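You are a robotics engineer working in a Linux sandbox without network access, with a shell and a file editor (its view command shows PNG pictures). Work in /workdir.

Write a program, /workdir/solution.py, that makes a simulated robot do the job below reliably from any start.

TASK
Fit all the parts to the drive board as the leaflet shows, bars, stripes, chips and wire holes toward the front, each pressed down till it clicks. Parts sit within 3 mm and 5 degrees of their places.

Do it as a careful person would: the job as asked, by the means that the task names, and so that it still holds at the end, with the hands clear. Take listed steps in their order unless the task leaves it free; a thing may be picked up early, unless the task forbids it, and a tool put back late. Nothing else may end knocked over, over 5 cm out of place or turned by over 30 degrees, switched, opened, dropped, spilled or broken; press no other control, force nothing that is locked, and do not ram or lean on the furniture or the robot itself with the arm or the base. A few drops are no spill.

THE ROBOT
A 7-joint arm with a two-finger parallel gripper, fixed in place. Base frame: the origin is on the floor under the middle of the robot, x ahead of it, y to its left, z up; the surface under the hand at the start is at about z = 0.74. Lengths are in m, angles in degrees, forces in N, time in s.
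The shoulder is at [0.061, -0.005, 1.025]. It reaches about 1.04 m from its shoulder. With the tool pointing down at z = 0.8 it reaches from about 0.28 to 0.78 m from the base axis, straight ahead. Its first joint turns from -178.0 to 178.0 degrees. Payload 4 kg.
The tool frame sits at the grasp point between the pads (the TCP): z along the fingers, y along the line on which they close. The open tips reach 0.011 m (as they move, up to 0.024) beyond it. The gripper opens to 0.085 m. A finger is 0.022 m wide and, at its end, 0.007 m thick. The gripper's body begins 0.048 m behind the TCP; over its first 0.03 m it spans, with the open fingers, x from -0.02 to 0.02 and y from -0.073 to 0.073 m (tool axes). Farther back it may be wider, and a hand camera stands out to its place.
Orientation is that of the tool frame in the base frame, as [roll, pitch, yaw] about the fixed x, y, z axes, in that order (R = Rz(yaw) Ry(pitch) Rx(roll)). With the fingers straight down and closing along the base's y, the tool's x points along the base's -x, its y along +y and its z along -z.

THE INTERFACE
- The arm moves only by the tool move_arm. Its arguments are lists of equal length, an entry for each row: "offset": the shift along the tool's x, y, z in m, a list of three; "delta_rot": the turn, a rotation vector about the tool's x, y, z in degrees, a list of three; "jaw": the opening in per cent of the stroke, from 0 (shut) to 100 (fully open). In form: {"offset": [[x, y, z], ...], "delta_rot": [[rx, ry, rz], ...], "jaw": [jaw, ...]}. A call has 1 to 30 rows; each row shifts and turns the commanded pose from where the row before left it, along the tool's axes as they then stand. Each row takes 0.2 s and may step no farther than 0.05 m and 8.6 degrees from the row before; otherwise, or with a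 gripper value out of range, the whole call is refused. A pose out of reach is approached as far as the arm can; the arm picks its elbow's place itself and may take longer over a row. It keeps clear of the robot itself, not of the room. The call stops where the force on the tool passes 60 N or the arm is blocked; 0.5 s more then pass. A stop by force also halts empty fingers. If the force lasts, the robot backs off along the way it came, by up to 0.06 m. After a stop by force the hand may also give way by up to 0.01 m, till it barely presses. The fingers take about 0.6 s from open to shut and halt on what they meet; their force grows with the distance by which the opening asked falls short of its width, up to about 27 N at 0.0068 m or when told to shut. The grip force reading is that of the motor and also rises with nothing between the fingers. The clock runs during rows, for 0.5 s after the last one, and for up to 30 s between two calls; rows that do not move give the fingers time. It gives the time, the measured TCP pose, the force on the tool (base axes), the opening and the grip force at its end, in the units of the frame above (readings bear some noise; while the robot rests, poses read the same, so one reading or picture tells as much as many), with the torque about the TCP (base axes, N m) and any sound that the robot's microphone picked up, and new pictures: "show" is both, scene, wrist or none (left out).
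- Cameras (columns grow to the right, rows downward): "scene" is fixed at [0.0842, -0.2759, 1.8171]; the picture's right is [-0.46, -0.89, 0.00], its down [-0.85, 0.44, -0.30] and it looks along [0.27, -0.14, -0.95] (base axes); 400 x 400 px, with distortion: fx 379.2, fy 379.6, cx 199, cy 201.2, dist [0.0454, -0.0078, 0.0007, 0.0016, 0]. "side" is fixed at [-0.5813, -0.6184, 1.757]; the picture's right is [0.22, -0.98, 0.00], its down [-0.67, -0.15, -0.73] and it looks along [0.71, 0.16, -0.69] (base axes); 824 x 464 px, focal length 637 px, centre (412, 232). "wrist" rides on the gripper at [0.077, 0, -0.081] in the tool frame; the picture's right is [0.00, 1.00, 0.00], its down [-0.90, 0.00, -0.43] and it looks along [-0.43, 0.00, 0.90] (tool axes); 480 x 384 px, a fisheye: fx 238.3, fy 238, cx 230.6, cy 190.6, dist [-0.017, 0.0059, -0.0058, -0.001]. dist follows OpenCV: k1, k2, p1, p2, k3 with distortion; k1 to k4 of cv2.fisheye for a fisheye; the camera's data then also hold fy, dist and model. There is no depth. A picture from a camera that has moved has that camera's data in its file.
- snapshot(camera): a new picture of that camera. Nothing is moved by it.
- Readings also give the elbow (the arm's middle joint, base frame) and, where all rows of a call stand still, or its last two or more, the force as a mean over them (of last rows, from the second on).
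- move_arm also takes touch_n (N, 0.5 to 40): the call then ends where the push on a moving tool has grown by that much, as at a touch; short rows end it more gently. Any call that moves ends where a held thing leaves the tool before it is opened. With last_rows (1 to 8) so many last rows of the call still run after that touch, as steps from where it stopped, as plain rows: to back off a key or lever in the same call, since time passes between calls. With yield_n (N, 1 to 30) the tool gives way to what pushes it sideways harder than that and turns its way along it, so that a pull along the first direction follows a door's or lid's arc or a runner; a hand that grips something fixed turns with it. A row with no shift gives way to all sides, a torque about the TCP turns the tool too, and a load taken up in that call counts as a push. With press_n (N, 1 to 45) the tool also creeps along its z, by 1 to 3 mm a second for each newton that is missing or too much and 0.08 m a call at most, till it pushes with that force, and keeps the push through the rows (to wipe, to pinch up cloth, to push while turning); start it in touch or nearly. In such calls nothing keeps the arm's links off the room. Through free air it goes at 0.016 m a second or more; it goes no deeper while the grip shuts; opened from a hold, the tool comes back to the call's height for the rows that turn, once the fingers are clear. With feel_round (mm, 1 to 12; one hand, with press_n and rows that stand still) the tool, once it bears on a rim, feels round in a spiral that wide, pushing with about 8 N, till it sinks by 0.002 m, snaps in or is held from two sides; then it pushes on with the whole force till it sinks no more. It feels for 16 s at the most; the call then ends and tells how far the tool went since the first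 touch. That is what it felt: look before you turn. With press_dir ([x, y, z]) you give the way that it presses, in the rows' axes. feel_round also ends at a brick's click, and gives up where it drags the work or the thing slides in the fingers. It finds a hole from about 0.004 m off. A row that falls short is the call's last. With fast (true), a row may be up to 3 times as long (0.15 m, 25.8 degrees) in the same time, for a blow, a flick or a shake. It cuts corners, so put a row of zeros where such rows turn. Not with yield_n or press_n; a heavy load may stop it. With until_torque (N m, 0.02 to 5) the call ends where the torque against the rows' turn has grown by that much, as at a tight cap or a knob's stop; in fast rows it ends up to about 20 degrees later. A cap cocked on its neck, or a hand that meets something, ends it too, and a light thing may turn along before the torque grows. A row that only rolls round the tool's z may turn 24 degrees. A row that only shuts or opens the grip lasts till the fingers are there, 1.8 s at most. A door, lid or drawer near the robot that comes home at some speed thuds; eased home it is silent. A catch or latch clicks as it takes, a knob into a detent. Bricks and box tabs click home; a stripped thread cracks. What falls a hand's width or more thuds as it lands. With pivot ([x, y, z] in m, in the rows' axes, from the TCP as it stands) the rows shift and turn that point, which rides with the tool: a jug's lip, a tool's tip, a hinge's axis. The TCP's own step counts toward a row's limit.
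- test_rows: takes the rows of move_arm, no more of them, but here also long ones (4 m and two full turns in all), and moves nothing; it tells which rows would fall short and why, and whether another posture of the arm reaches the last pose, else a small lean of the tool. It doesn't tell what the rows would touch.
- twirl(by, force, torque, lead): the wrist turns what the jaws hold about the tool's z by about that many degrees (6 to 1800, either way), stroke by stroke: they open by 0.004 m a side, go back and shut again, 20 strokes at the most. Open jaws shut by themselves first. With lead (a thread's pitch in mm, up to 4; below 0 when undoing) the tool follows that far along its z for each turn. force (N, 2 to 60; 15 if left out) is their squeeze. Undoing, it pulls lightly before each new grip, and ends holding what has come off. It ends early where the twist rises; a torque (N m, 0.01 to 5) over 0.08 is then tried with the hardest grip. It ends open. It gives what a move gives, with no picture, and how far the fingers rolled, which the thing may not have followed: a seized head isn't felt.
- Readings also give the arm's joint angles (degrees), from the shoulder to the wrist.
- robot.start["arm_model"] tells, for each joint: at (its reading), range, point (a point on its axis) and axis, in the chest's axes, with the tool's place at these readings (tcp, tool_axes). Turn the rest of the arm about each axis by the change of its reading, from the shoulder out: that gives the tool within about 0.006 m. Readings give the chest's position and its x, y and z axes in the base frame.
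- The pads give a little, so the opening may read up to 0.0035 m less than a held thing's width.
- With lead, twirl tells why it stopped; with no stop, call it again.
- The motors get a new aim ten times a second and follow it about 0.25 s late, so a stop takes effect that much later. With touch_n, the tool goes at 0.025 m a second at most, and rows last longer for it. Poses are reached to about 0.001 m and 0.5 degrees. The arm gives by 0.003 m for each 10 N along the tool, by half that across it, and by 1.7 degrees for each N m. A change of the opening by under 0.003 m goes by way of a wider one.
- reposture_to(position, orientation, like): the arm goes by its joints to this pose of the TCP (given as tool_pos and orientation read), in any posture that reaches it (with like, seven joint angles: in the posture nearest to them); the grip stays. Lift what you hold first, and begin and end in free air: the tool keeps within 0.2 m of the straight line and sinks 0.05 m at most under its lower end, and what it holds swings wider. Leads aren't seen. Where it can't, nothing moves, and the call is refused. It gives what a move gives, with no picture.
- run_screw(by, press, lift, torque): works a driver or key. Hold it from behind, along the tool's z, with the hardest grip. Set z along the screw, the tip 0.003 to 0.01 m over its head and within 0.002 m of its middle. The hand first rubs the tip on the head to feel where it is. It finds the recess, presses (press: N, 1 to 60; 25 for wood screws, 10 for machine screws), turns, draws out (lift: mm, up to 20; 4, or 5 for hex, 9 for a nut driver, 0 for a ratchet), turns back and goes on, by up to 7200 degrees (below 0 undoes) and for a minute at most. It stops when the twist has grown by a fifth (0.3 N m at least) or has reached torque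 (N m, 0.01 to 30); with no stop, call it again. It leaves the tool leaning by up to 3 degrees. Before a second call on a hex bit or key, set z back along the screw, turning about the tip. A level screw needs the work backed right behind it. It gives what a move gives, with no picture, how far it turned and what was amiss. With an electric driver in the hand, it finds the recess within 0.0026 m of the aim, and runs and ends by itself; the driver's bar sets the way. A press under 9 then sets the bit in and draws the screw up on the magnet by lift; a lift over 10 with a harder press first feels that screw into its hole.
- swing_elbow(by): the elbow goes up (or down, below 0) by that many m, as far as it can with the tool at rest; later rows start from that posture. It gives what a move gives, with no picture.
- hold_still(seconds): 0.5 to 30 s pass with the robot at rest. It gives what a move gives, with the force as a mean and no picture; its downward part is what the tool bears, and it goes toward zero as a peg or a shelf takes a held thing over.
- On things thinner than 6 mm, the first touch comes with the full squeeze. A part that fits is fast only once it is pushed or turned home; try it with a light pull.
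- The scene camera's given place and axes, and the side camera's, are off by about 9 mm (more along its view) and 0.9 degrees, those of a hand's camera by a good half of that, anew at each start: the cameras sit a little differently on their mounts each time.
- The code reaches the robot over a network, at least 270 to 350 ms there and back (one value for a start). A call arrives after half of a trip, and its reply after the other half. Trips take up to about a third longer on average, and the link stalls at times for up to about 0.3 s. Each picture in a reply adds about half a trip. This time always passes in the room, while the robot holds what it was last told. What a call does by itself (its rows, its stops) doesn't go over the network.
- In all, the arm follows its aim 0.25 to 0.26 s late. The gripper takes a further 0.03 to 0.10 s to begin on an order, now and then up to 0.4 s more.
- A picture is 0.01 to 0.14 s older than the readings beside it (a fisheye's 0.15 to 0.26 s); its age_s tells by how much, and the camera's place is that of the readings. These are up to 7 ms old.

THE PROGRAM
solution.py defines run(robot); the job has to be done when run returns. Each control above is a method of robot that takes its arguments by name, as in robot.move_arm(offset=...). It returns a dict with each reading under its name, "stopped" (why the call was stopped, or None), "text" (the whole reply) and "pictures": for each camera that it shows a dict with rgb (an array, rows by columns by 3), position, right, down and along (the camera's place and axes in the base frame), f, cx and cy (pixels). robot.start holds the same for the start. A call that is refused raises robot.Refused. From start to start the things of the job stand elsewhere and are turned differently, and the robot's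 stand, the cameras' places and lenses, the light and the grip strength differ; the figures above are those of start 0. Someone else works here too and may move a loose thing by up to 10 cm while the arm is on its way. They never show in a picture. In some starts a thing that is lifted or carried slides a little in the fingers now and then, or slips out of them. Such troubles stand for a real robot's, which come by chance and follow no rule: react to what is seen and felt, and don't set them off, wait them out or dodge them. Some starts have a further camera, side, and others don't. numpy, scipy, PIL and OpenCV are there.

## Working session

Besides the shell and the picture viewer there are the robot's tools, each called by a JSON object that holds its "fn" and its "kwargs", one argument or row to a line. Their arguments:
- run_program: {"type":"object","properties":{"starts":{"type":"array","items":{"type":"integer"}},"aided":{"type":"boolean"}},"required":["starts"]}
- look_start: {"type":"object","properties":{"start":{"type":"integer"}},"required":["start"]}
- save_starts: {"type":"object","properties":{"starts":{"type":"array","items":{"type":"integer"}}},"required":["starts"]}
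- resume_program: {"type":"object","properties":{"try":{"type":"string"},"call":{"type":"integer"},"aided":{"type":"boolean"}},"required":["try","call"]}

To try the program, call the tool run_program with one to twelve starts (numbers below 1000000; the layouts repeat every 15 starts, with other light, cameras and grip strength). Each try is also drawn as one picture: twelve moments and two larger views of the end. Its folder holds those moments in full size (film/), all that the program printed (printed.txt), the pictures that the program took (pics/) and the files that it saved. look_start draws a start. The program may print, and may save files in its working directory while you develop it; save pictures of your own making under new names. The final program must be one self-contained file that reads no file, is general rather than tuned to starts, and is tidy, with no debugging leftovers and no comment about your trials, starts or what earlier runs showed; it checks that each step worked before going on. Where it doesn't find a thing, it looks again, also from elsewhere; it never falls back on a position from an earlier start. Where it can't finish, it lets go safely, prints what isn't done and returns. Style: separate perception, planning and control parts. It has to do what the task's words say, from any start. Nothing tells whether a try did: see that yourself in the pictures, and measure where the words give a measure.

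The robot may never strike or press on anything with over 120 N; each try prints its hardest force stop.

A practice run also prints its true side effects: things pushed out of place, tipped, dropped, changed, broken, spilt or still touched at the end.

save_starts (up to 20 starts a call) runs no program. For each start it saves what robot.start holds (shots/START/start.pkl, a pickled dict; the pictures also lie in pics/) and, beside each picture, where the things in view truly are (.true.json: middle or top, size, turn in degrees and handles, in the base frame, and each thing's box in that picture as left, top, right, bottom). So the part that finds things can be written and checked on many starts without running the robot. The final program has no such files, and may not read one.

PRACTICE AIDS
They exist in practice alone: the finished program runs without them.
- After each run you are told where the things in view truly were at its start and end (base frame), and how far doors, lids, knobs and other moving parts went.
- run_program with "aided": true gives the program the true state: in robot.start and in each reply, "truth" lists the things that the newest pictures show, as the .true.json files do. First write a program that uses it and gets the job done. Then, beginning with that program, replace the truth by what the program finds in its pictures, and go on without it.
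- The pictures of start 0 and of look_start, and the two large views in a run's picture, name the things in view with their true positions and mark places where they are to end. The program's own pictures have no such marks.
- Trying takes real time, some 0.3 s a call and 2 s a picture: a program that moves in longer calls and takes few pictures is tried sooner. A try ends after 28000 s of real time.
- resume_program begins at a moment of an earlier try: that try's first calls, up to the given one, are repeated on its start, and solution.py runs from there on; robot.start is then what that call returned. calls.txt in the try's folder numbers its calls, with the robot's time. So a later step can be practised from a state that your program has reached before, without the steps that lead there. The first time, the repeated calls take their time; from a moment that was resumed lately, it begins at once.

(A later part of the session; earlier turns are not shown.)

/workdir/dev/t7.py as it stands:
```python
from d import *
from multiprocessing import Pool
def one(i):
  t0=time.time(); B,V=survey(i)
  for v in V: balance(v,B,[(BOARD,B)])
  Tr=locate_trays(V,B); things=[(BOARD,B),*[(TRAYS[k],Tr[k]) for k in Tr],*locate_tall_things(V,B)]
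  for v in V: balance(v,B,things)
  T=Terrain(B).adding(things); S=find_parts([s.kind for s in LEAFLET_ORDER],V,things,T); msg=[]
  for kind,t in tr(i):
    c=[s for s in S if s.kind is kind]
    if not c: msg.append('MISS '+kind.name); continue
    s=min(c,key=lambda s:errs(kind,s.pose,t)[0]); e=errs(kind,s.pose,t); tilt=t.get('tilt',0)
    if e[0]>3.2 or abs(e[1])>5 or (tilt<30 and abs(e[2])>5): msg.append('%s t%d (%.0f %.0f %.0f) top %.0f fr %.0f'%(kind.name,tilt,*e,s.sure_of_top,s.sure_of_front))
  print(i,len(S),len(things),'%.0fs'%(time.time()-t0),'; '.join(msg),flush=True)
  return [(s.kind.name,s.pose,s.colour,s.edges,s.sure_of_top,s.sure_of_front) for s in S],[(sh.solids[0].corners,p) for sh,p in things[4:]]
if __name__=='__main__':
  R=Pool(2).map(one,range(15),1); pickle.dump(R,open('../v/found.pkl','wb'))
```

```bash
cd /workdir; cat dev/src/60_* dev/src/70_* dev/src/75_*
```

```text
# =============================================================================
# Planning: the arm's postures
# =============================================================================

DOWN = np.diag([-1.0, 1.0, -1.0]) @ turn(Z, 180)


def pointing_down(camera_heading, pitch=0.0):
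    """The tool with its camera toward a heading; a pitch swings the fingers that way too."""
    return turn(Z, camera_heading) @ turn(Y, -pitch) @ DOWN


class Kinematics:
    """The arm seen as a shoulder, an elbow and a wrist, which is good to a few degrees."""

    SWIVELS = np.radians(np.arange(-60, 61, 10))

    def __init__(self, start):
        model = start["arm_model"]
        points = np.array(model["point"])
        self.shoulder = np.add(start["chest position"], (*points[0, :2], points[1, 2]))
        self.upper, self.fore, self.hand = np.linalg.norm(np.diff([*points[1::2], model["tcp"]], axis=0), axis=1)
        self.low, self.high = np.array(model["range"]).T

    def chain(self, joints):
        """The elbows, the wrists and the tool poses for rows of joint angles."""
        q = np.atleast_2d(joints).T
        upper = turns(Z, q[0]) @ turns(Y, q[1])
        fore = upper @ turns(Z, -q[2]) @ turns(Y, q[3])
        hand = fore @ turns(Z, -q[4]) @ turns(Y, q[5]) @ turns(Z, 180 - q[6])
        elbows = self.shoulder + self.upper * upper[:, :, 2]
        wrists = elbows + self.fore * fore[:, :, 2]
        return elbows, wrists, [frame(axes, wrist + self.hand * axes[:, 2]) for axes, wrist in zip(hand, wrists)]

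    def postures(self, poses):
        """For each pose, sets of joint angles that reach it, and how awkward each is (infinity: unusable)."""
        line = (poses[:, :3, 3] - self.hand * poses[:, :3, 2] - self.shoulder)[:, None]
        distance = np.linalg.norm(line, axis=-1, keepdims=True)
        along = np.clip((self.upper ** 2 - self.fore ** 2 + distance ** 2) / (2 * distance), -self.upper, self.upper)
        side = unit(np.cross(Z, line))
        out = np.cos(self.SWIVELS)[:, None] * np.cross(unit(line), side) + np.sin(self.SWIVELS)[:, None] * side
        elbow = along * unit(line) + np.sqrt(self.upper ** 2 - along ** 2) * out
        sign = np.where(np.sum(elbow[..., :2] * line[..., :2], -1) < 0, -1, 1)
        q1 = np.degrees(np.arctan2(sign * elbow[..., 1], sign * elbow[..., 0]))
        q2 = sign * np.degrees(np.arccos(np.clip(elbow[..., 2] / self.upper, -1, 1)))
        upper = turns(Z, q1) @ turns(Y, q2)
        x, y, z = np.einsum("nsij,nsi->jns", upper, unit(line - elbow))
        q3, q4 = -np.degrees(np.arctan2(y, x)), np.degrees(np.arccos(np.clip(z, -1, 1)))
        wrist = (upper @ turns(Z, -q3) @ turns(Y, q4)).swapaxes(2, 3) @ poses[:, None, :3, :3] @ turn(Z, 180)
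        q5 = -np.degrees(np.arctan2(wrist[..., 1, 2], wrist[..., 0, 2]))
        q6 = np.degrees(np.arccos(np.clip(wrist[..., 2, 2], -1, 1)))
        q7 = -np.degrees(np.arctan2(wrist[..., 2, 1], -wrist[..., 2, 0]))
        joints = np.concatenate([np.stack([q1, q2, q3, q4, q5 + flip, q6 * (1 - flip / 90), q7 + flip], -1)
                                 for flip in (0, 180)], 1)
        joints = (joints + 180) % 360 - 180
        room = np.minimum(joints - self.low, self.high - joints) - (12, 5, 12, 3, 12, 3, 10)
        room[..., 3] = np.minimum(room[..., 3], joints[..., 3] - 16)
        strain = np.sum(1.5 * np.exp(-room / 7), -1) + 1.5 * np.exp(-(joints[..., 5] / 18) ** 2)
        strain += np.tile(self.SWIVELS, 2) ** 2 + (joints[..., 2] / 120) ** 2 + (joints[..., 4] / 150) ** 2
        return joints, np.where((room.min(-1) > 0) & (np.hypot(line[..., 0], line[..., 1]) > 0.17), strain, np.inf)

    def strains(self, poses):
        return self.postures(np.asarray(poses))[1].min(1)

    def posture(self, pose, near):
        """The easiest posture for the pose, with some weight on staying near another."""
        joints, strain = (each[0] for each in self.postures(pose[None]))
        return joints[np.argmin(strain + np.abs(joints - near).sum(1) / 1500)]

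    @staticmethod
    def twisted(joints):
        """Whether the wrist or the shoulder is bent the wrong way round."""
        return abs(joints[4]) > 110 or abs(joints[2]) > 110

    def twist(self, start, end):
        """How far the tool turns about its own axis when the joints go straight from start to end."""
        poses = self.chain(np.linspace(start, end, 16))[2]
        return sum(rotvec(a[:3, :3].T @ b[:3, :3])[2] for a, b in zip(poses, poses[1:]))

    def arc(self, start, end, twist, inward=0.0):
        """Close poses on a way round the shoulder, bent inward, with the roll of the tool nearest to twist."""
        axis = np.cross(start[:3, 2], end[:3, 2])
        tilt = angle_between(start[:3, 2], end[:3, 2])
        roll = rotvec((turn(axis, tilt) @ start[:3, :3]).T @ end[:3, :3])[2]
        roll += 360 * round((twist - roll) / 360)
        ends = [pose[:3, 3] - self.shoulder for pose in (start, end)]
        polar = [(np.hypot(*place[:2]), heading(place), place[2]) for place in ends]
        count = 2 * int(max((apart(start, end)[0] + 2 * inward) / 0.034, np.hypot(roll, tilt) / 7.8)) + 2
        poses = []
        for share in np.linspace(0, 1, count + 1):
            radius, around, height = np.add(polar[0], share * np.subtract(polar[1], polar[0]))
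            poses.append(frame(turn(axis, share * tilt) @ start[:3, :3] @ turn(Z, share * roll),
                               self.shoulder + turn(Z, around) @ (radius - inward * np.sin(np.pi * share), 0, height)))
        return np.array(poses)

    def aloft(self, pose):
        """The pose moved to where the arm has room to swing."""
        wrist = pose[:3, 3] - self.hand * pose[:3, 2] - self.shoulder
        radius = np.hypot(*wrist[:2])
        place = pose[:3, 3] + wrist * (1, 1, 0) * (np.clip(radius, 0.33, 0.42) / radius - 1)
        return frame(pose[:3, :3], (*place[:2], BENCH + 0.27))

    def turning_poses(self, goal, start):
        """Poses aloft in which the arm may change its posture on the way to a goal."""
        poses = [goal]
        for pose, pitch in itertools.product((goal, start), (20, 50, 0)):
            poses.append(frame(pointing_down(heading(pose[:3, 3] - self.shoulder), pitch), pose[:3, 3]))
        return [self.aloft(pose) for pose in poses]


# =============================================================================
# Planning: grasps and regrasps
# =============================================================================

PAD_HALF = 11 * MM
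STEEPEST_LEAN = 62
ROOM = [(6 * MM, 3, 0.0), (4 * MM, 2, 0.4), (2.5 * MM, 2, 0.9), (2 * MM, 1, 2.0)]  # gap, margin (mm), cost
REGRASP_COST, PINCH_COST = 3.0, 3.0


@functools.lru_cache(256)
def hand_points(opening):
    """Points on the fingers, on the rest of the gripper, and on the camera and the wrist."""
    solids = hand_shape(opening).solids
    slim = [solids[index] for index in (0, 1, 2, 7)]
    fingers, gripper = Shape(slim, spacing=4), Shape([solid for solid in solids if solid not in slim], spacing=14)
    return [np.float32(np.vstack(points)) for points in (
        (fingers.corners, fingers.edges[0]), (gripper.corners, gripper.edges[0]), (WRIST.corners, WRIST.edges[0]))]


def contact(points, areas, pads):
    """For pads (side, depth) that close along -y: where each meets the points; the patch's area, middle and radius."""
    outside = np.maximum(np.abs(points[:, 0] - pads[:, :1]) - PAD_HALF, points[:, 2] - pads[:, 1:])
    level = np.where(outside < 1.5 * MM, points[:, 1], -1).max(1)
    under = (outside < -0.7 * MM) & (points[:, 2] - pads[:, 1:] > -0.035) & (points[:, 1] > level[:, None] - 0.4 * MM)
    weights = under * areas
    area = weights.sum(1) + 1e-12
    middle = weights @ points[:, ::2] / area[:, None]
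    spread = weights @ np.sum(points[:, ::2] ** 2, 1) / area - np.sum(middle ** 2, 1)
    return level, area, middle, np.sqrt(np.maximum(spread, 1e-12))


@functools.lru_cache
def skin(shape):
    """Close points on the shape's faces, with their normals and areas."""
    return shape.surface(1.1 * MM)[:3]


class Grasps:
    """Ways of holding a kind of part: tool poses in its frame, with widths and weaknesses.

    Each comes with its lever: how strongly a push along the pins would twist the part in
    the fingers. Rough grasps may pinch edges and pins; they only serve to shift a part.
    """

    PADS = np.array(list(itertools.product(range(-16, 17, 4), np.arange(-12, 16, 1.5)))) * MM

    def __init__(self, kind, directions, rough=False):
        self.kind, self.rough = kind, rough
        rows = [row for closing, approach in directions
                for row in self.along(np.stack([np.cross(closing, approach), closing, approach], 1))]
        self.poses, self.widths, self.weaknesses, self.levers = map(np.array, zip(*rows))
        self.families = np.unique(self.poses[:, :3, :3].round(3) + 0.0, axis=0, return_inverse=True)[1].ravel()

    def along(self, axes):
        """The useful grasps with the tool's axes as given, and with the tool turned half round."""
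        points, normals, areas = skin(self.kind.shape)
        points, facing, sides = (points - self.kind.hub) @ axes, normals @ axes[:, 1], []
        for side in (1, -1):
            near = side * facing > 0.3
            bearing = areas * (self.rough | (side * facing > 0.98))
            sides.append(contact(points[near] * (1, side, 1), bearing[near], self.PADS))
        level, area, middle, radius = map(np.array, zip(*sides))
        skew, off_centre = np.linalg.norm([middle[0] - middle[1], middle.mean(0)], axis=-1)
        if self.rough:
            radius = radius.max(0) + MM
            weakness = 3 * MM / radius + 3 * MM ** 2 / area.min(0) + (skew / (radius + 0.2 * level.sum(0))) ** 2
            weakness += 0.2 * (off_centre / radius) ** 2
        else:
            radius = radius.min(0)
            weakness = 4 * MM / radius + 25 * MM ** 2 / area.min(0) + (skew ** 2 + 0.1 * off_centre ** 2) / radius ** 2
        weakness += np.abs(self.PADS[:, 0]) / 0.06
        deepest = np.where(weakness < 7, weakness, np.inf).reshape(9, -1)
        better = deepest < np.minimum.accumulate(np.c_[np.full(9, np.inf), deepest[:, :-1]], 1) - 0.05
        rows = []
        for index in np.flatnonzero(better):
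            (side, depth), width = self.PADS[index], level[:, index].sum()
            origin = self.kind.hub + axes @ (side, level[0, index] - width / 2, depth - finger_reach(width))
            centre = self.kind.hub + axes[:, ::2] @ middle[:, index].mean(0)
            lever = abs(centre @ np.cross(axes[:, 1], Z)) / radius[index]
            rows += [(frame(axes * flip, origin), round(width, 3), weakness[index], lever) for flip in (1, (-1, -1, 1))]
        return rows


@functools.lru_cache
def firm_grasps(kind):
    """Grasps across two flat faces."""
    axes = turns(Z, np.arange(0, 180, 15)) @ X if kind is CAN else (X, Y)
    return Grasps(kind, [(closing, approach) for closing in axes for approach in turns(closing, np.arange(0, 360, 7.5)) @ Z])


def rough_grasps(part):
    """Level pinches from all sides of the part as it lies."""
    back = part.pose[:3, :3].T
    return Grasps(part.kind, [(back @ closing, back @ approach) for closing in turns(Z, np.arange(0, 180, 7.5)) @ X
                              for approach in turns(closing, np.arange(-60, 61, 15)) @ -Z], rough=True)


def fingers_fit(terrain, tools, width, gap, margin):
    """Whether the fingers have room to come along the tool's axis with a gap to the part, and to close."""
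    closed, opened = hand_points(width)[0], hand_points(round(width + 2 * gap, 3))[0]
    fits = np.ones(len(tools), bool)
    for points in (closed[:16], closed, opened, opened - 0.012 * Z):
        fits[fits] = terrain.lowest(tools[fits], points, margin) > 0.9 * MM
    return fits


def room_costs(terrain, tools, width):
    """What the lack of room round the hand costs at each tool pose (infinity: none), and the gap to open by."""
    costs, gaps = np.full(len(tools), np.inf), np.zeros(len(tools))
    _, gripper, wrist = hand_points(round(width + 2 * ROOM[0][0], 3))
    index = np.arange(len(tools))
    for gap, margin, cost in ROOM:
        fits = fingers_fit(terrain, tools[index], width, gap, margin)
        clear = index[fits]
        clear = clear[terrain.lowest(tools[clear], wrist, 14) > 8 * MM]
        clear = clear[terrain.lowest(tools[clear], gripper, 6) > 5 * MM]
        costs[clear], gaps[clear] = cost, gap
        index = index[~fits]
    return costs, gaps


def grasp_costs(grasps, pose, terrain, kinematics):
    """What each grasp costs with the part at the pose (infinity: impossible), and the gap to open by."""
    costs, gaps = np.full(len(grasps.poses), np.inf), np.zeros(len(grasps.poses))
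    _, skew, down = (pose[2, :3] @ grasps.poses[:, :3, :3]).T
    lean = np.degrees(np.arccos(np.clip(-down, -1, 1)))
    index = np.flatnonzero((lean < STEEPEST_LEAN) & (np.abs(skew) < 0.8))
    _, first, family = np.unique(grasps.families[index], return_index=True, return_inverse=True)
    strain = np.full(len(costs), np.inf)
    strain[index] = kinematics.strains(pose @ grasps.poses[index[first]])[family]
    for width in np.unique(grasps.widths[index]):
        index = np.flatnonzero(np.isfinite(strain) & (grasps.widths == width))
        costs[index], gaps[index] = room_costs(terrain, pose @ grasps.poses[index], width)
    return costs + 0.6 * strain + 0.7 * (lean / 60) ** 2 + 3 * skew ** 2, gaps


@dataclass
class Transfer:
    """One move of a part: the grasp (the tool in the part's frame), where it goes, and the gaps at both ends."""
    part: Sighting
    grasp: np.ndarray
    width: float
    rough: bool
    goal: np.ndarray
    final: bool
    pick_gap: float
    drop_gap: float
    cost: float


def seat_poses(scene, seat):
    pose = scene.board @ seat.pose
    return [pose, pose @ frame(turn(Z, 180))] if seat.kind.symmetric else [pose]


def seat_error(scene, seat, pose):
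    """How far a part's underside is beside and above its seat, and by how much the part is turned."""
    errors = [inverse(goal) @ pose for goal in seat_poses(scene, seat)]
    return min(((np.hypot(*error[:2, 3]), error[2, 3], apart(error, np.eye(4))[1]) for error in errors), key=lambda each: each[2])


def pressing_pose(scene, kinematics, top):
    """The easiest pose of the tool with the tips of the shut fingers on a point."""
    tools = np.array([frame(pointing_down(around), top + finger_reach(0) * Z) for around in range(0, 360, 15)])
    room = scene.terrain().lowest(frame(None, 8 * MM * Z) @ tools, np.vstack(hand_points(0)), 3)
    return tools[np.argmin(np.minimum(kinematics.strains(tools), 50) - np.minimum(room, 5 * MM) / MM)]


def free_spot(scene, terrain, kinematics):
    """A place on the bare bench with room round it and within easy reach."""
    grid = carry(scene.board, plane_grid(*MAP_HALF, MAP_CELL))
    room = ndimage.distance_transform_edt(terrain.clearance(grid, 3) > -MM) * MAP_CELL
    room = np.minimum(room, ndimage.distance_transform_edt(scene.bare) * MAP_CELL + 0.06)
    merit = np.minimum(room, 0.11) - 0.25 * np.abs(np.linalg.norm((grid - kinematics.shoulder)[..., :2], axis=-1) - 0.47)
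    return grid[np.unravel_index(np.where(scene.bare, merit, -np.inf).argmax(), merit.shape)]


def perches(part, scene, terrain, kinematics, turned_over):
    """Poses in which the part can be put down to take it anew: as it lies, or also on its other sides."""
    kind = part.kind
    spot = free_spot(scene, terrain, kinematics)
    rotations = [part.pose[:3, :3]]
    if turned_over:
        rotations += [aligning(up, Z) for up, tipping in kind.rests if (tipping > 10 or up @ X > 0.99) and up @ Z > -0.5]
    poses = [settled(kind, frame(rotation, spot - rotation @ kind.hub), terrain) for rotation in rotations]
    poses = [pose for number, pose in enumerate(poses) if not number or pose[2, :3] @ poses[0][2, :3] < 0.999]
    if kind is CAN and turned_over:
        pockets = [carry(scene.trays[side], np.array([x, y, TRAY_TOP]) * MM) for side in scene.trays
                   for x, y, *size in TRAY_POCKETS[side] if 16 < min(size) and max(size) < 20]
        ring = 0.018 * turns(Z, np.arange(0, 360, 30)) @ X
        poses += [frame(None, pocket) for pocket in pockets if terrain.clearance(pocket + ring, 4).min() > -MM]
    return [nudged(pose, np.radians([0, 0, 0, 0, 0, yaw]), carry(pose, kind.hub))
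            for pose in poses for yaw in range(0, 360, 30)]


class Planner:
    """Finds the first move of the cheapest way to bring a part to its seat."""

    def __init__(self, scene, kinematics, part, seat, failed=()):
        self.scene, self.kinematics, self.part, self.failed = scene, kinematics, part, failed
        self.terrain = scene.terrain(without=[part])
        self.grasps = firm_grasps(part.kind)
        self.seats = seat_poses(scene, seat)
        costs, self.seat_gaps = self.table(self.grasps, self.seats)
        lean = np.arccos(np.clip(-self.grasps.poses[:, 2, 2], -1, 1))
        self.seat_costs = costs + 0.5 * self.grasps.levers ** 2 + lean ** 2

    def table(self, grasps, poses):
        """The costs and the gaps, with a row for each pose of the part and a column for each grasp."""
        return np.array([grasp_costs(grasps, pose, self.terrain, self.kinematics) for pose in poses]).swapaxes(0, 1)

    def cheapest(self, grasps, goals, costs, gaps, final):
        picks, pick_gaps = grasp_costs(grasps, self.part.pose, self.terrain, self.kinematics)
        for tool in self.failed:
            picks += 2 * (np.einsum("nij,ij->n", (self.part.pose @ grasps.poses)[:, :3, :3], tool[:3, :3]) > 2.9)
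        totals = picks + grasps.weaknesses + costs
        goal, index = np.unravel_index(totals.argmin(), totals.shape)
        return Transfer(self.part, grasps.poses[index], grasps.widths[index], grasps.rough, goals[goal], final,
                        pick_gaps[index], gaps[goal, index], totals[goal, index])

    def direct(self):
        return self.cheapest(self.grasps, self.seats, self.seat_costs, self.seat_gaps, True)

    def by_perch(self):
        goals = perches(self.part, self.scene, self.terrain, self.kinematics, turned_over=True)
        places, gaps = self.table(self.grasps, goals)
        ahead = self.seat_costs.min(0)
        for _ in range(3):
            self.onward = REGRASP_COST + (places + self.grasps.weaknesses + ahead).min(1, keepdims=True)
            ahead = np.minimum(ahead, (places + self.onward).min(0))
        return self.cheapest(self.grasps, goals, places + self.onward, gaps, False)

    def by_pinch(self):
        grasps = rough_grasps(self.part)
        goals = perches(self.part, self.scene, self.terrain, self.kinematics, turned_over=False)
        places, gaps = self.table(grasps, goals)
        return self.cheapest(grasps, goals, places + self.onward[:len(goals)] + PINCH_COST, gaps, False)

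    def aside(self):
        """The best transfer to the free spot, wherever the part is to go later."""
        self.onward = np.zeros((12, 1))
        goals = perches(self.part, self.scene, self.terrain, self.kinematics, turned_over=False)
        transfer = self.cheapest(self.grasps, goals, *self.table(self.grasps, goals), False)
        return transfer if transfer.cost < PINCH_COST + 4 else min(transfer, self.by_pinch(), key=lambda each: each.cost)

    def best(self):
        """The best transfer; its cost is infinite if there is none."""
        transfer = self.direct()
        if transfer.cost > REGRASP_COST + 3:
            transfer = min(transfer, self.by_perch(), key=lambda each: each.cost)
            if transfer.cost > self.onward.min() + PINCH_COST + 2:
                transfer = min(transfer, self.by_pinch(), key=lambda each: each.cost)
        return transfer


def obstacle(scene, kinematics, part, seat):
    """The loose part that is best moved to get at this part or at its seat, or None."""
    places = np.array([part.middle, (scene.board @ seat.pose)[:3, 3]])
    others = {other: np.linalg.norm(places - other.middle, axis=1).min() for other in scene.loose if other is not part}
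    movable = [other for other in sorted(others, key=others.get)[:4]
               if others[other] < 0.13 and np.isfinite(Planner(scene, kinematics, other, seat).aside().cost)]
    for other in movable:
        without = dataclasses.replace(scene, loose=[each for each in scene.loose if each is not other])
        if np.isfinite(Planner(without, kinematics, part, seat).best().cost):
            return other
    return movable[0] if movable else None


def way_down(scene, kinematics, part, grip, width):
    """The transfer that puts a held part on the free spot with the least trouble."""
    terrain = scene.terrain()
    goals = np.array(perches(part, scene, terrain, kinematics, turned_over=True))
    tools = goals @ inverse(grip)
    lack = [np.maximum(MM - terrain.lowest(tools, points, 5), 0) for points in hand_points(round(width, 3))]
    costs = np.minimum(kinematics.strains(tools), 50) + sum(lack) / MM + 3 * (1 + tools[:, 2, 2])
    return Transfer(part, inverse(grip), width, True, goals[costs.argmin()], False, 0, ROOM[0][0], costs.min())


# =============================================================================
# Planning: routes and viewpoints
# =============================================================================

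HEADROOM = 0.018


def raised(path, terrain, points):
    """The path lifted, without dips, till the points that ride with the tool pass well over the terrain."""
    heights = ndimage.maximum_filter1d(path[:, 2, 3] + np.maximum(HEADROOM - terrain.lowest(path, points, 20), 0), 5)
    path = path.copy()
    path[:, 2, 3] = np.minimum(np.maximum.accumulate(heights), np.maximum.accumulate(heights[::-1])[::-1])
    return path[::2]


def routes(kinematics, start, joints, goal, terrain, points):
    """Paths that rise, cross over and come down to the goal, the easiest first."""
    twist = kinematics.twist(joints, kinematics.posture(goal, joints))
    for roll in (twist, twist - np.copysign(360, twist)):
        paths = [raised(kinematics.arc(start, goal, roll, inward), terrain, points) for inward in (0, 0.08, 0.18)]
        paths.sort(key=lambda path: 0.005 * len(path) + path[:, 2, 3].max() + 0.3 * np.isinf(kinematics.strains(path)).mean())
        yield from ([path[0], *path, path[-1], goal] for path in paths)


def viewpoints(kinematics, camera, point, distance, things, terrain, tool, earlier):
    """Tool poses from which the hand camera looks at a point, the best first.

    Sights that differ from those of the earlier views are preferred.
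    """
    outward = heading(point - kinematics.shoulder)
    rotations = [pointing_down(outward + side, pitch) for side in range(-150, 151, 30) for pitch in range(-20, 61, 10)]
    poses = np.array([frame(rotation, point - rotation @ (camera[:3, 3] + distance * farther * camera[:3, 2]))
                      for farther in (1, 1.25, 1.6, 2) for rotation in rotations])
    eyes = (poses @ camera)[:, :3, 3]
    sights = unit(eyes - point)
    costs = 0.5 * kinematics.strains(poses) + 2.5 * np.log(np.linalg.norm(eyes - point, axis=1) / distance)
    costs += [apart(pose, tool)[1] / 150 for pose in poses] + 1.5 * np.abs(sights[:, 2] - (0.8 if earlier else 0.93))
    costs[terrain.lowest(poses, np.vstack(hand_points(STROKE)), 20) < HEADROOM] = np.inf
    for view in earlier:
        costs += 3 * np.maximum(0.9 - np.linalg.norm(sights - unit(view.eye - point), axis=1), 0)
    cloud = point + 0.012 * sphere_points(8) * (1, 1, 0.3)
    hidden = [shape.blocks(carry(inverse(pose), cloud), sights[:, None] @ pose[:3, :3]) for shape, pose in things]
    costs += 4 * np.any(hidden, 0).mean(1)
    return [poses[index] for index in np.argsort(costs)[:6] if np.isfinite(costs[index])]
```

```bash
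cd /workdir; cat dev/devlib.py dev/x4.py dev/x5.py dev/mk.sh dev/build.sh dev/ed.py; (cd dev; sh build.sh; OMP_NUM_THREADS=1 nohup python3 t7.py > t7.out 2>&1 &) 
```

```text
# ---- dev only ----
import pickle, time, os, re, json
np.set_printoptions(suppress=True, linewidth=200, precision=1)
KEPT = []
JOB = None
def trace(*a):
    t = JOB.arm.reply['t'] if JOB else 0
    with open('trace.txt', 'a') as f: print('%6.1f c%d v%d' % (t, CALLS[0], len(KEPT) - 1), *[round(x, 2) if isinstance(x, float) else x for x in a], file=f)
def keep(view):
    if JOB is None: return
    d = dict(view.__dict__); d['rgb'] = view.rgb.astype(np.uint8)
    d['scene'] = scene_state(JOB); KEPT.append(0)
    os.makedirs('views', exist_ok=True); pickle.dump(d, open('views/%03d.pkl' % (len(KEPT) - 1), 'wb'))
def scene_state(job):
    s = job.scene
    return dict(board=s.board, trays=s.trays, tall=[(None if sh is LEAFLET else sh.solids[0].corners, p) for sh, p in s.tall],
                loose=[(p.kind.name, p.pose) for p in s.loose], fitted=[LEAFLET_ORDER.index(x) for x in s.fitted],
                load=job.load and (job.load.part.kind.name, job.load.grip, job.load.width))
def offset(a, b, axes, about):
    return '%s%s' % ((carry(a, about) - carry(b, about)) @ axes / MM, rotvec(a[:3, :3] @ b[:3, :3].T) @ axes)
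def describe(s, part, scene):
    if s is None: return None
    return 'at %s tilt %.0f%s col %.2f edge %.2f top %.0f front %.0f moved %s' % (np.round(carry(inverse(scene.board), s.middle) / MM), angle_between(s.pose[:3, 2], Z),
        ' flat' * s.flat, s.colour, s.edges, s.sure_of_top, s.sure_of_front, offset(s.pose, part.pose, np.eye(3), s.kind.shape.middle))
def describe_transfer(t):
    lean = lambda T: angle_between(T[:3, 2], -Z) * (1 if T[2, 0] > 0 else -1)
    return '%s %s w%.0f lean %.0f>%.0f gaps %.1f %.1f cost %.1f %s' % (t.part.kind.name, 'rough' if t.rough else 'xyz'[np.abs(t.grasp[:3, 1]).argmax()], t.width / MM,
        lean(t.part.pose @ t.grasp), lean(t.goal @ t.grasp), t.pick_gap / MM, t.drop_gap / MM, t.cost, 'FINAL' * int(t.final))
USUAL = ('t', 'tool_pos', 'orientation', 'force', 'wrist_torque', 'grip_width', 'gripper_force', 'joint angles', 'elbow', 'chest position', 'chest axes', 'mean force')
def extra(reply): return [l for l in reply['text'].splitlines() if l.split(':')[0] not in USUAL and not l.startswith('stopped in')]
CALLS = [0]
class Counted:
    def __init__(s, r): s.r = r; s.start = r.start; s.Refused = r.Refused
    def __getattr__(s, n):
        def call(**k):
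            CALLS[0] += 1
            try: reply = getattr(s.r, n)(**k)
            except s.Refused as e:
                with open('replies.txt', 'a') as f: print(CALLS[0], n, 'REFUSED', e, file=f)
                raise
            with open('replies.txt', 'a') as f: print(CALLS[0], n, {a: (b if a not in ('offset', 'delta_rot', 'jaw') else len(b)) for a, b in k.items()}, ' | '.join(l for l in reply['text'].splitlines() if not l.startswith(('chest', 'elbow', 'joints allow'))), file=f)
            return reply
        return call
_print = print
def print(*a, **k):
    if 'file' not in k: trace('>>', *a)
    else: _print(*a, **k)
def save_state(job, name):
    pickle.dump(dict(scene_state(job), bare=job.scene.bare, mount=job.mount, camera=job.camera, gain=job.gain, calls=CALLS[0], start={k: v for k, v in job.robot.start.items()},
                     aim=job.arm.aim, jaw=job.arm.jaw), open(name, 'wb'))
def make_scene(d):
    kinds = {s.kind.name: s.kind for s in LEAFLET_ORDER}
    tall = [(LEAFLET if c is None else Shape([Solid(c[:len(c) // 2, :2] / MM, 0, 330, 'clutter')]), p) for c, p in d['tall']]
    s = Scene(d['board'], d['trays'], tall, d.get('bare'), [Sighting(kinds[n], p, 0, 1, 1) for n, p in d['loose']], [LEAFLET_ORDER[i] for i in d['fitted']])
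    s.ground = Terrain(s.board).adding(s.furniture)
    return s
def resumed(robot, run, state, view=None):
    global JOB
    S = pickle.load(open('/workdir/runs/%s/state%02d.pkl' % (run, state), 'rb'))
    c = Counted(robot); now = dict(robot.start); c.start = dict(S['start'])
    JOB = job = Job(c)
    job.arm.note(now); job.arm.aim = job.arm.pose; job.arm.jaw = min(job.arm.opening, STROKE)
    if view is not None: S.update(pickle.load(open('/workdir/runs/%s/views/%03d.pkl' % (run, view), 'rb'))['scene'])
    job.scene, job.mount, job.camera, job.gain = make_scene(S), S['mount'], S['camera'], S['gain']
    return job

def run(robot):
    global JOB
    JOB = job = Job(Counted(robot))
    job.survey()
    for n, seat in enumerate(LEAFLET_ORDER):
        save_state(job, 'state%02d.pkl' % n)
        trace('=====', n, seat.kind.name, 'cpu %.0f' % time.process_time())
        try:
            job.fit(seat)
        except Exception:
            import traceback; trace('CRASH', traceback.format_exc(limit=-4))
        if seat not in job.scene.fitted: trace('NOT DONE', seat.kind.name)
    save_state(job, 'state19.pkl'); trace('===== end')
    if job.load: job.put_aside()
    views = []
    for x in (-0.07, 0.07):
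        for k in range(2): views += filter(None, [job.look_at(carry(job.scene.board, (x, 0, 0.05)), 0.2, views[-1:])])
    job.travel(job.kinematics.aloft(job.arm.aim))
    _print('fitted', len(job.scene.fitted))

def run(robot):
    job = resumed(robot, '014_start0', 1, 24); arm = job.arm
    part = [p for p in job.scene.loose if p.kind is FILM][0]
    part.pose = part.pose @ frame(turn(X, 180), (0, 0, 0.024))
    tray = job.scene.trays['right']
    if carry(inverse(tray) @ part.pose, (0.012, 0, 0))[1] < carry(inverse(tray) @ part.pose, (-0.012, 0, 0))[1]: part.pose = part.pose @ frame(turn(Z, 180))
    P = part.pose   # +x end has the stuck pin
    tools = [P @ frame(turn(Z, a) @ DOWN, (0, 0, 0.0003 + finger_reach(0.015))) for a in (0, 180)]
    tool = tools[int(np.argmin(job.kinematics.strains(tools)))]
    arm.set_jaw(0.022); job.travel(shifted(tool, 0.04 * Z), tool)
    for h in (0.02, 0.008, 0): arm.steer(shifted(tool, h * Z), 0.004, touch=3)
    arm.set_jaw(0)
    base = arm.pose
    def log(tag):
        arm.move(rest=3)
        _print(tag, 'd', (arm.pose[:3, 3] - base[:3, 3]) @ P[:3, :3] / MM, 'rot', rotvec(arm.pose[:3, :3] @ base[:3, :3].T) @ P[:3, :3], 'F', arm.force @ P[:3, :3],
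               'T', np.array(arm.reply['wrist_torque']) @ P[:3, :3] * 100, 'w %.1f' % (arm.opening / MM))
    log('closed'); home = arm.aim
    for side in (1, -1):
        arm.press(8); log('press'); 
        for a in range(7):
            tip = carry(arm.aim, (0, side * np.sign(arm.aim[:3, 1] @ P[:3, 1]) * 0.015, finger_reach(0.015)))
            arm.move(nudged(arm.aim, np.r_[0, 0, 0, P[:3, 0] * -side * np.radians(4)], tip), step=0.003)
            arm.press(10); log('rock %d' % (4 * a + 4))
        job.look()
        for k in range(3): arm.shift(0.003 * Z, 0.002); log('up')
        if arm.force[2] > -2: break
        arm.move(home, step=0.003); log('down')
    job.look()
#!/bin/sh
cd /workdir; sh dev/build.sh; cat dev/sol.py "$@" > solution.py
#!/bin/sh
cd /workdir; cat dev/src/*.py dev/devlib.py > dev/sol.py.$$; mv dev/sol.py.$$ dev/sol.py
def sub(f,a,b):
    f='/workdir/dev/src/'+f; s=open(f).read(); assert s.count(a)>=1,(f,a); open(f,'w').write(s.replace(a,b))
def cut(f,a,b,new):
    "replace from the start of a up to (not including) b"
    f='/workdir/dev/src/'+f; s=open(f).read(); i=s.index(a); j=s.index(b,i+1) if b else len(s); open(f,'w').write(s[:i]+new+s[j:])
```

```bash
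cd /workdir; cat dev/src/30_* dev/src/35_* dev/src/45_*
```

```text
# =============================================================================
# Perception: pictures and edges
# =============================================================================


class View:
    """A picture with its camera; pose holds the axes right, down and along."""

    def __init__(self, picture, tool=None, opening=None):
        self.rgb = np.asarray(picture["rgb"], np.float32)
        axes = np.stack([picture["right"], picture["down"], picture["along"]], 1)
        self.given = frame(Rotation.from_matrix(axes).as_matrix(), picture["position"])
        self.pose = self.given
        self.focal = np.array([picture["f"], picture.get("fy", picture["f"])])
        self.centre = np.array([picture["cx"], picture["cy"]])
        self.dist = np.asarray(picture.get("dist", np.zeros(5)), float)
        self.fisheye = picture.get("model") == "fisheye"
        self.tool, self.opening = tool, opening
        self.gain = np.ones(3)

    @property
    def eye(self):
        return self.pose[:3, 3]

    @property
    def hand(self):
        return [] if self.tool is None else [(hand_shape(round(self.opening, 3)), self.tool)]

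    def project(self, points):
        """Pixels (column, row) of points; far outside the picture for those not in front."""
        x, y, z = np.moveaxis((points - self.eye) @ self.pose[:3, :3], -1, 0)
        k = self.dist
        if self.fisheye:
            radius = np.hypot(x, y) + 1e-12
            angle = np.arctan2(radius, z)
            a2 = np.minimum(angle, 1.3) ** 2
            scale = angle * (1 + a2 * (k[0] + a2 * (k[1] + a2 * (k[2] + a2 * k[3])))) / radius
            x, y = x * scale, y * scale
        else:
            x, y = np.clip(x / np.maximum(z, 1e-6), -2, 2), np.clip(y / np.maximum(z, 1e-6), -2, 2)
            r2 = x * x + y * y
            scale = 1 + r2 * (k[0] + r2 * (k[1] + r2 * k[4]))
            x, y = (x * scale + 2 * k[2] * x * y + k[3] * (r2 + 2 * x * x),
                    y * scale + 2 * k[3] * x * y + k[2] * (r2 + 2 * y * y))
        return np.stack([x, y], -1) * self.focal + self.centre

    def rays(self, pixels):
        matrix = np.array([[self.focal[0], 0, self.centre[0]], [0, self.focal[1], self.centre[1]], [0, 0, 1]])
        undistort = cv2.fisheye.undistortPoints if self.fisheye else cv2.undistortPoints
        flat = undistort(np.reshape(pixels, (-1, 1, 2)).astype(float), matrix, self.dist)[:, 0]
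        return (unit(np.c_[flat, np.ones(len(flat))]) @ self.pose[:3, :3].T).reshape(*np.shape(pixels)[:-1], 3)

    def contains(self, pixels, margin=2):
        rows, columns = self.rgb.shape[:2]
        inside = (pixels >= margin).all(-1) & (pixels <= np.array([columns, rows]) - 1 - margin).all(-1)
        if self.fisheye:
            inside &= np.linalg.norm((pixels - self.centre) / self.focal, axis=-1) < 1.0
        return inside

    def shows(self, points, others=()):
        """Whether points lie in the picture and neither behind the hand nor behind other things."""
        visible = self.contains(self.project(points))
        for shape, pose in [*self.hand, *others]:
            local = carry(inverse(pose), points[visible])
            sight = carry(inverse(pose), self.eye) - local
            length = np.linalg.norm(sight, axis=-1)
            visible[visible] = ~shape.blocks(local + 0.5 * MM * unit(sight), unit(sight), -0.3 * MM, length)
        return visible

    def sample(self, pixels, image=None, interpolation=cv2.INTER_CUBIC):
        """The picture (or another image) at pixels given as rows x columns x 2."""
        pixels = pixels.astype(np.float32)
        return cv2.remap(self.rgb if image is None else image, pixels[..., 0], pixels[..., 1],
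                         interpolation, borderMode=cv2.BORDER_REPLICATE)


@dataclass
class EdgeMatches:
    """For points on a shape's edges: how far along `across` the picture has the edge."""
    points: np.ndarray
    across: np.ndarray
    offset: np.ndarray
    pixel: np.ndarray
    strength: np.ndarray

    def rows(self, about):
        """How each offset changes with a twist of the shape about a point."""
        return np.c_[self.across, np.cross(self.points - about, self.across)]

    def weights(self, scale, offset=None):
        """Robust weights (1 / m^2), with the scale of outliers in pixels."""
        miss = (self.offset if offset is None else offset) / self.pixel
        return self.strength / (1 + (miss / scale) ** 2) ** 2 / (0.5 * self.pixel) ** 2


def facing_edges(shape, eye):
    """The indices of the edge points that are seen from a place in the shape's own frame."""
    points, _, first, second, smooth, number, _ = shape.edges
    toward = unit(eye - points)
    a, b = np.sum(first * toward, 1), np.sum(second * toward, 1)
    mark = shape.marks[number]
    outline, crease = a * b < 0, (np.minimum(a, b) > 0.2) & ~smooth
    index = np.flatnonzero(np.where(mark.any(1), np.sum(mark * toward, 1) > 0.3, outline | crease))
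    return index[~shape.blocks(points[index], toward[index])]


def visible_edges(view, shape, pose, others):
    """Like facing_edges, without the points that the hand or other (shape, pose) pairs hide."""
    index = facing_edges(shape, carry(inverse(pose), view.eye))
    return index[view.shows(carry(pose, shape.edges[0][index]), others)]


def match_edges(view, shape, pose, reach, others=()):
    """Looks across each visible edge, up to reach pixels, for the step in colour."""
    index = visible_edges(view, shape, pose, others)
    points = carry(pose, shape.edges[0][index])
    along = shape.edges[1][index] @ pose[:3, :3].T
    sight = points - view.eye
    across = np.cross(along, unit(sight))
    slant = np.linalg.norm(across, axis=1)
    across = unit(across)
    outward = (shape.edges[2][index] + shape.edges[3][index]) @ pose[:3, :3].T
    across *= np.where(np.sum(across * outward, 1) < 0, -1, 1)[:, None]
    pixel = np.linalg.norm(sight, axis=1) / view.focal[0]
    if not len(index):
        return EdgeMatches(points, across, pixel, pixel, pixel)
    step = 0.25
    steps = np.arange(-reach - 1.5, reach + 1.51, step)
    origin = view.project(points)
    out = view.project(points + across * pixel[:, None]) - origin
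    side = unit(view.project(points + along * pixel[:, None]) - origin)
    line = origin[:, None] + steps[:, None] * out[:, None]
    profile = sum(view.sample(line + k * side[:, None]) for k in (-0.8, 0, 0.8)) / 3
    change = ndimage.gaussian_filter1d(profile, 0.45 / step, axis=1, order=1, mode="nearest") / step
    grey = change.mean(-1)
    size = np.sqrt(grey ** 2 + 4 * np.mean((change - grey[..., None]) ** 2, -1))
    contrast = size / (0.035 * profile.mean(-1) + 2.5)
    peak = np.zeros(size.shape, bool)
    peak[:, 1:-1] = (size[:, 1:-1] >= size[:, :-2]) & (size[:, 1:-1] > size[:, 2:])
    peak &= (np.abs(steps) <= reach) & (grey * shape.contrasts[shape.edges[5][index], None] >= 0)
    merit = peak * np.minimum(contrast, 3) * np.exp(-(steps / reach) ** 2)
    best = np.clip(merit.argmax(1), 1, len(steps) - 2)
    row = np.arange(len(best))
    before, top, after = (size[row, best + k] for k in (-1, 0, 1))
    place = steps[best] + step * np.clip(0.5 * (before - after) / np.minimum(before - 2 * top + after, -1e-6), -1, 1)
    strength = np.clip(contrast[row, best] - 0.4, 0, 1) * (merit[row, best] > 0) * np.clip(slant * 1.3, 0, 1)
    return EdgeMatches(carry(pose, shape.edges[6][index]), across, place * pixel, pixel, strength)



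# =============================================================================
# Perception: the board and the hand camera's mount
# =============================================================================


def plane_grid(half_x, half_y, cell, level=0.0):
    """Points of a level plane, laid out like a picture from above."""
    x, y = np.meshgrid(np.arange(-half_x, half_x + cell / 2, cell), np.arange(half_y, -half_y - cell / 2, -cell))
    return np.stack([x, y, np.full(x.shape, level)], -1)


@functools.lru_cache
def board_pattern(cell):
    """The empty board from above, in rough colours."""
    paint = {"laminate": (70, 125, 80), "green": (55, 110, 60), "white": (200, 200, 180),
             "metal": (190, 190, 175), "black": (55, 55, 55)}
    colours = np.float32([paint[solid.material] for solid in BOARD.solids] + [(95, 120, 130)])
    grid = plane_grid(0.156, 0.096, cell, 0.03)
    eye = 5 * Z
    index = BOARD.cast(eye, unit(grid.reshape(-1, 3) - eye))[1]
    return cv2.GaussianBlur(colours[index].reshape(grid.shape), (0, 0), 0.8)


def match_board(view, middle, half, yaws, cell=3 * MM):
    """The board pose that fits the picture best within a square, and the likeness (up to 1)."""
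    pattern = board_pattern(cell)
    grid = plane_grid(half + 0.156, half + 0.096, cell, 0.03)
    best = (-1.0, None)
    for yaw in yaws:
        plane = frame(turn(Z, yaw), (*middle[:2], BENCH))
        likeness = cv2.matchTemplate(view.sample(view.project(carry(plane, grid))), pattern, cv2.TM_CCOEFF_NORMED)
        _, peak, _, (column, row) = cv2.minMaxLoc(likeness)
        if peak > best[0]:
            at = grid[row + pattern.shape[0] // 2, column + pattern.shape[1] // 2] * (1, 1, 0)
            best = (peak, plane @ frame(None, at))
    return best[1], best[0]


def locate_board(view, middle, half):
    """Searches all turns coarsely, then finely round the best."""
    pose, _ = match_board(view, middle, half, range(0, 360, 4), cell=6 * MM)
    return match_board(view, pose[:3, 3], 0.018, heading(pose[:3, 0]) + np.arange(-4, 4.1, 0.5))


def match_sockets(view, board, reach, cell=0.8 * MM):
    """Finds the white sockets' tops up to reach pixels away; each counts as two edges."""
    found = []
    for top in (solid.corners[4:] for solid in BOARD.bodies if solid.material == "white"):
        if not view.shows(carry(board, top)).all():
            continue
        middle = carry(board, top.mean(0))
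        pixel = np.linalg.norm(middle - view.eye) / view.focal[0]
        pattern = np.pad(np.ones(np.int32(np.ptp(top, axis=0)[1::-1] / cell + 0.5), np.float32), 5)
        half = (np.array(pattern.shape[::-1]) - 1 + 2 * round(reach * pixel / cell)) * cell / 2
        grid = carry(board, top.mean(0) + plane_grid(*half, cell))
        likeness = cv2.matchTemplate(view.sample(view.project(grid)).min(-1), pattern, cv2.TM_CCOEFF_NORMED)
        _, peak, _, (column, row) = cv2.minMaxLoc(likeness)
        shift = grid[row:row + pattern.shape[0], column:column + pattern.shape[1]].mean((0, 1)) - middle
        first = unit(np.cross(middle - view.eye, board[:3, 0]))
        for across in (first, unit(np.cross(middle - view.eye, first))):
            found.append((middle, across, across @ shift, pixel, np.clip(3 * peak - 1, 0, 1)))
    columns = [np.array(column) for column in zip(*found)] or [np.zeros((0, 3))] * 2 + [np.zeros(0)] * 3
    return EdgeMatches(*columns)


def match_board_edges(view, board, reach):
    return match_edges(view, BOARD, board, reach)


def solve_edges(blocks, stiffness, pull, reach):
    """Robust least squares over (matches, rows) blocks, with a spring on each unknown."""
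    change = np.zeros(len(stiffness))
    for scale in (reach, reach / 2, reach / 3):
        normal, right = np.diag(stiffness), stiffness * pull
        for matches, rows in blocks:
            weighted = rows.T * matches.weights(max(scale, 0.6), matches.offset - rows @ change)
            normal, right = normal + weighted @ rows, right + weighted @ matches.offset
        change = np.linalg.solve(normal, right)
    return change


def edge_share(matches):
    """The share of the edge points that the pictures confirm."""
    found = [each.strength * (np.abs(each.offset) < 0.8 * each.pixel) for each in matches]
    return np.concatenate(found).sum() / (sum(map(len, found)) + 10)


def calibrate(views, board, mount):
    """Fits the board's pose and the camera's mount to the board's edges.

    The mount is the camera's true pose in its given pose. Each view may also be a little
    off by itself. Returns the two poses and the share of edges that were confirmed.
    """
    spread = [0.05, 0.05, 0.0001, 0.0001, 0.0001, 0.2] + [0.006] * 3 + [0.012] * 3
    spread += ([0.35 * MM] * 3 + [0.001] * 3) * len(views)
    moved = np.zeros(len(spread))
    for match, reach in [(match_sockets, r) for r in (20, 10, 6)] + [(match_board_edges, r) for r in (2.5, 2, 1.5, 1.5)]:
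        blocks = []
        for number, view in enumerate(views):
            own = slice(12 + 6 * number, 18 + 6 * number)
            view.pose = view.given @ mount
            view.pose = nudged(view.pose, moved[own], view.eye)
            matches = match(view, board, reach)
            rows = np.zeros((len(matches.offset), len(spread)))
            rows[:, :6], rows[:, own] = matches.rows(board[:3, 3]), -matches.rows(view.eye)
            rows[:, 6:12] = rows[:, own] @ np.kron(np.eye(2), view.pose[:3, :3])
            blocks.append((matches, rows))
        change = solve_edges(blocks, np.power(spread, -2.0), -moved, reach)
        moved += change
        board = nudged(board, change[:6], board[:3, 3])
        mount = mount @ nudged(np.eye(4), change[6:12], np.zeros(3))
    return levelled(board), mount, edge_share([matches for matches, _ in blocks])


def levelled(pose):
    """The nearest pose that stands flat on the bench."""
    return frame(turn(Z, heading(pose[:3, 0])), (*pose[:2, 3], BENCH))


# =============================================================================
# Perception: the trays, the leaflet and other things on the bench
# =============================================================================

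MAP_HALF, MAP_CELL = (0.66, 0.42), 4 * MM


def material_map(views, board, material, level):
    """A map round the board: each view's chance that a level plane shows the material (NaN: not seen)."""
    grid = carry(board, plane_grid(*MAP_HALF, MAP_CELL, level))
    maps = []
    for view in views:
        tones = tone_bin(view.sample(view.project(grid)) * view.gain)
        own, other = (densities()[MATERIALS.index(name), tones] for name in (material, "anything"))
        seen = view.shows(grid.reshape(-1, 3)).reshape(own.shape) & (np.linalg.norm(grid - view.eye, axis=-1) < 0.55)
        maps.append(np.ma.array(own / (own + other), mask=~seen))
    return np.ma.stack(maps)


def match_rectangle(image, size, allowed, yaws):
    """The pose in the board's frame of the rectangle that is highest inside and lowest round it."""
    grid = plane_grid(*MAP_HALF, MAP_CELL)
    reach = MAP_CELL * round((np.hypot(*size) / 2 + 0.02) / MAP_CELL)
    best = (-np.inf, None)
    for yaw in yaws:
        beyond = (np.abs(plane_grid(reach, reach, MAP_CELL) @ turn(Z, yaw))[..., :2] - np.divide(size, 2)).max(-1)
        kernel = np.clip(-beyond / MAP_CELL, -1, 1) * (np.abs(beyond) < 0.02)
        response = cv2.filter2D(np.float32(image), -1, np.float32(kernel / np.abs(kernel).sum()))
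        at = np.unravel_index(np.argmax(np.where(allowed(grid[..., 0], grid[..., 1]), response, -np.inf)), image.shape)
        if response[at] > best[0]:
            best = (response[at], frame(turn(Z, yaw), grid[at]))
    return best[1]


def fit_edges(views, shape, pose, spread, reaches, others=(), axes=np.eye(3)):
    """Fits a pose to the shape's edges; spread is how far it may shift along and turn about each of the axes."""
    moved, twists = np.zeros(6), np.kron(np.eye(2), axes)
    for reach in reaches:
        about = carry(pose, shape.middle)
        found = [match_edges(view, shape, pose, reach, others) for view in views]
        change = solve_edges([(each, each.rows(about) @ twists) for each in found], np.power(spread, -2.0), -moved, reach)
        moved += change
        pose = nudged(pose, twists @ change, about)
    return pose, found


ON_BENCH = (0.01, 0.01, 1e-5, 1e-5, 1e-5, 0.1)


def locate_trays(views, board):
    """The poses of the trays on the two sides of the board."""
    foam = material_map(views, board, "foam", TRAY_TOP * MM).mean(0).filled(0)
    poses = {}
    for side, sign in (("left", -1), ("right", 1)):
        size = (TRAYS[side].high - TRAYS[side].low)[:2]
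        pose = board @ match_rectangle(foam, size, lambda x, y: (sign * x > 0.2) & (np.abs(y) < 0.2), range(-30, 31, 2))
        near = [view for view in views if np.linalg.norm(view.eye - pose[:3, 3]) < 0.45]
        poses[side] = levelled(fit_edges(near, TRAYS[side], pose, ON_BENCH, (4, 3, 2, 1.5))[0])
    return poses


def locate_tall_things(views, board):
    """The leaflet and whatever else covers a large stretch of the bench behind the board."""
    covered = 1 - material_map(views, board, "bench", 0).max(0).filled(1)
    size = (LEAFLET.high - LEAFLET.low)[:2]
    pose = board @ match_rectangle(covered, size, lambda x, y: (y > 0.2) & (np.abs(x) < 0.25), range(-20, 21))
    pose = levelled(fit_edges(views, LEAFLET, pose @ frame(None, -LEAFLET.middle * (1, 1, 0)), ON_BENCH, (6, 4, 3, 2))[0])
    things = [(LEAFLET, pose)]
    grid = plane_grid(*MAP_HALF, MAP_CELL)
    beside = np.abs(carry(inverse(pose) @ board, grid)[..., 0]) > size[0] / 2 + 0.1
    blots = cv2.morphologyEx(np.uint8((covered > 0.7) & beside & (grid[..., 1] > 0.14)), cv2.MORPH_OPEN, np.ones((14, 14)))
    labels, count = ndimage.label(blots)
    for label in range(1, count + 1):
        outline = cv2.convexHull(np.float32(grid[labels == label][:, :2] / MM))[:, 0]
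        things.append((Shape([Solid(cv2.approxPolyDP(outline, 4, True)[:, 0], 0, 330, "clutter")]), board))
    return things


class Terrain:
    """The height of what stands on the bench, on a millimetre grid round the board."""

    SIZE = np.int32(np.multiply(MAP_HALF, 2000)) + 1

    def __init__(self, board, heights=None):
        self.board, self.spread = board, {}
        self.heights = np.zeros(self.SIZE[::-1], np.float32) if heights is None else heights

    def adding(self, things):
        heights = self.heights.copy()
        for shape, pose in things:
            pose = inverse(self.board) @ pose
            for solid in shape.solids:
                corners = (carry(pose, solid.corners)[:, :2] + MAP_HALF) / MM
                low, high = (np.clip(np.int32(end), 0, self.SIZE) for end in (corners.min(0), corners.max(0) + 2))
                for row in range(low[1], high[1], 100):
                    x, y = np.meshgrid(np.arange(low[0], high[0]), np.arange(row, min(row + 100, high[1])))
                    starts = np.stack([x * MM - MAP_HALF[0], y * MM - MAP_HALF[1], np.ones(x.shape)], -1)
                    top = 1 - solid.entry(carry(inverse(pose), starts), -pose[2, :3])[0]
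                    if solid.mark is None:
                        heights[y, x] = np.maximum(heights[y, x], top)
                    elif shape in TRAYS.values():
                        heights[y, x] -= np.isfinite(top) * POCKET_DEPTH * MM
        return Terrain(self.board, heights)

    def widened(self, margin):
        if margin not in self.spread:
            disc = cv2.getStructuringElement(cv2.MORPH_ELLIPSE if abs(margin) < 5 else cv2.MORPH_RECT,
                                             (2 * abs(margin) + 1,) * 2)
            self.spread[margin] = (cv2.dilate if margin > 0 else cv2.erode)(self.heights, disc)
        return self.spread[margin]

    def clearance(self, points, margin=0):
        """How high points are over the terrain, widened by a margin in millimetres (below 0: narrowed)."""
        local = carry(inverse(self.board), points)
        x, y = (np.clip(np.int32((local[..., k] + MAP_HALF[k]) / MM + 0.5), 0, self.SIZE[k] - 1) for k in (0, 1))
        return local[..., 2] - self.widened(margin)[y, x]

    def lowest(self, poses, points, margin):
        """For each pose, the least clearance of the points that it carries."""
        if not len(poses):
            return np.zeros(0)
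        grid = frame(np.diag([1 / MM, 1 / MM, 1]), (*np.divide(MAP_HALF, MM), 0)) @ inverse(self.board)
        x, y, z = np.float32((grid @ poses)[:, :3].swapaxes(0, 1)) @ np.float32([*points.T, np.ones(len(points))])
        return (z - cv2.remap(self.widened(margin), x, y, cv2.INTER_NEAREST, borderMode=cv2.BORDER_REPLICATE)).min(1)
```

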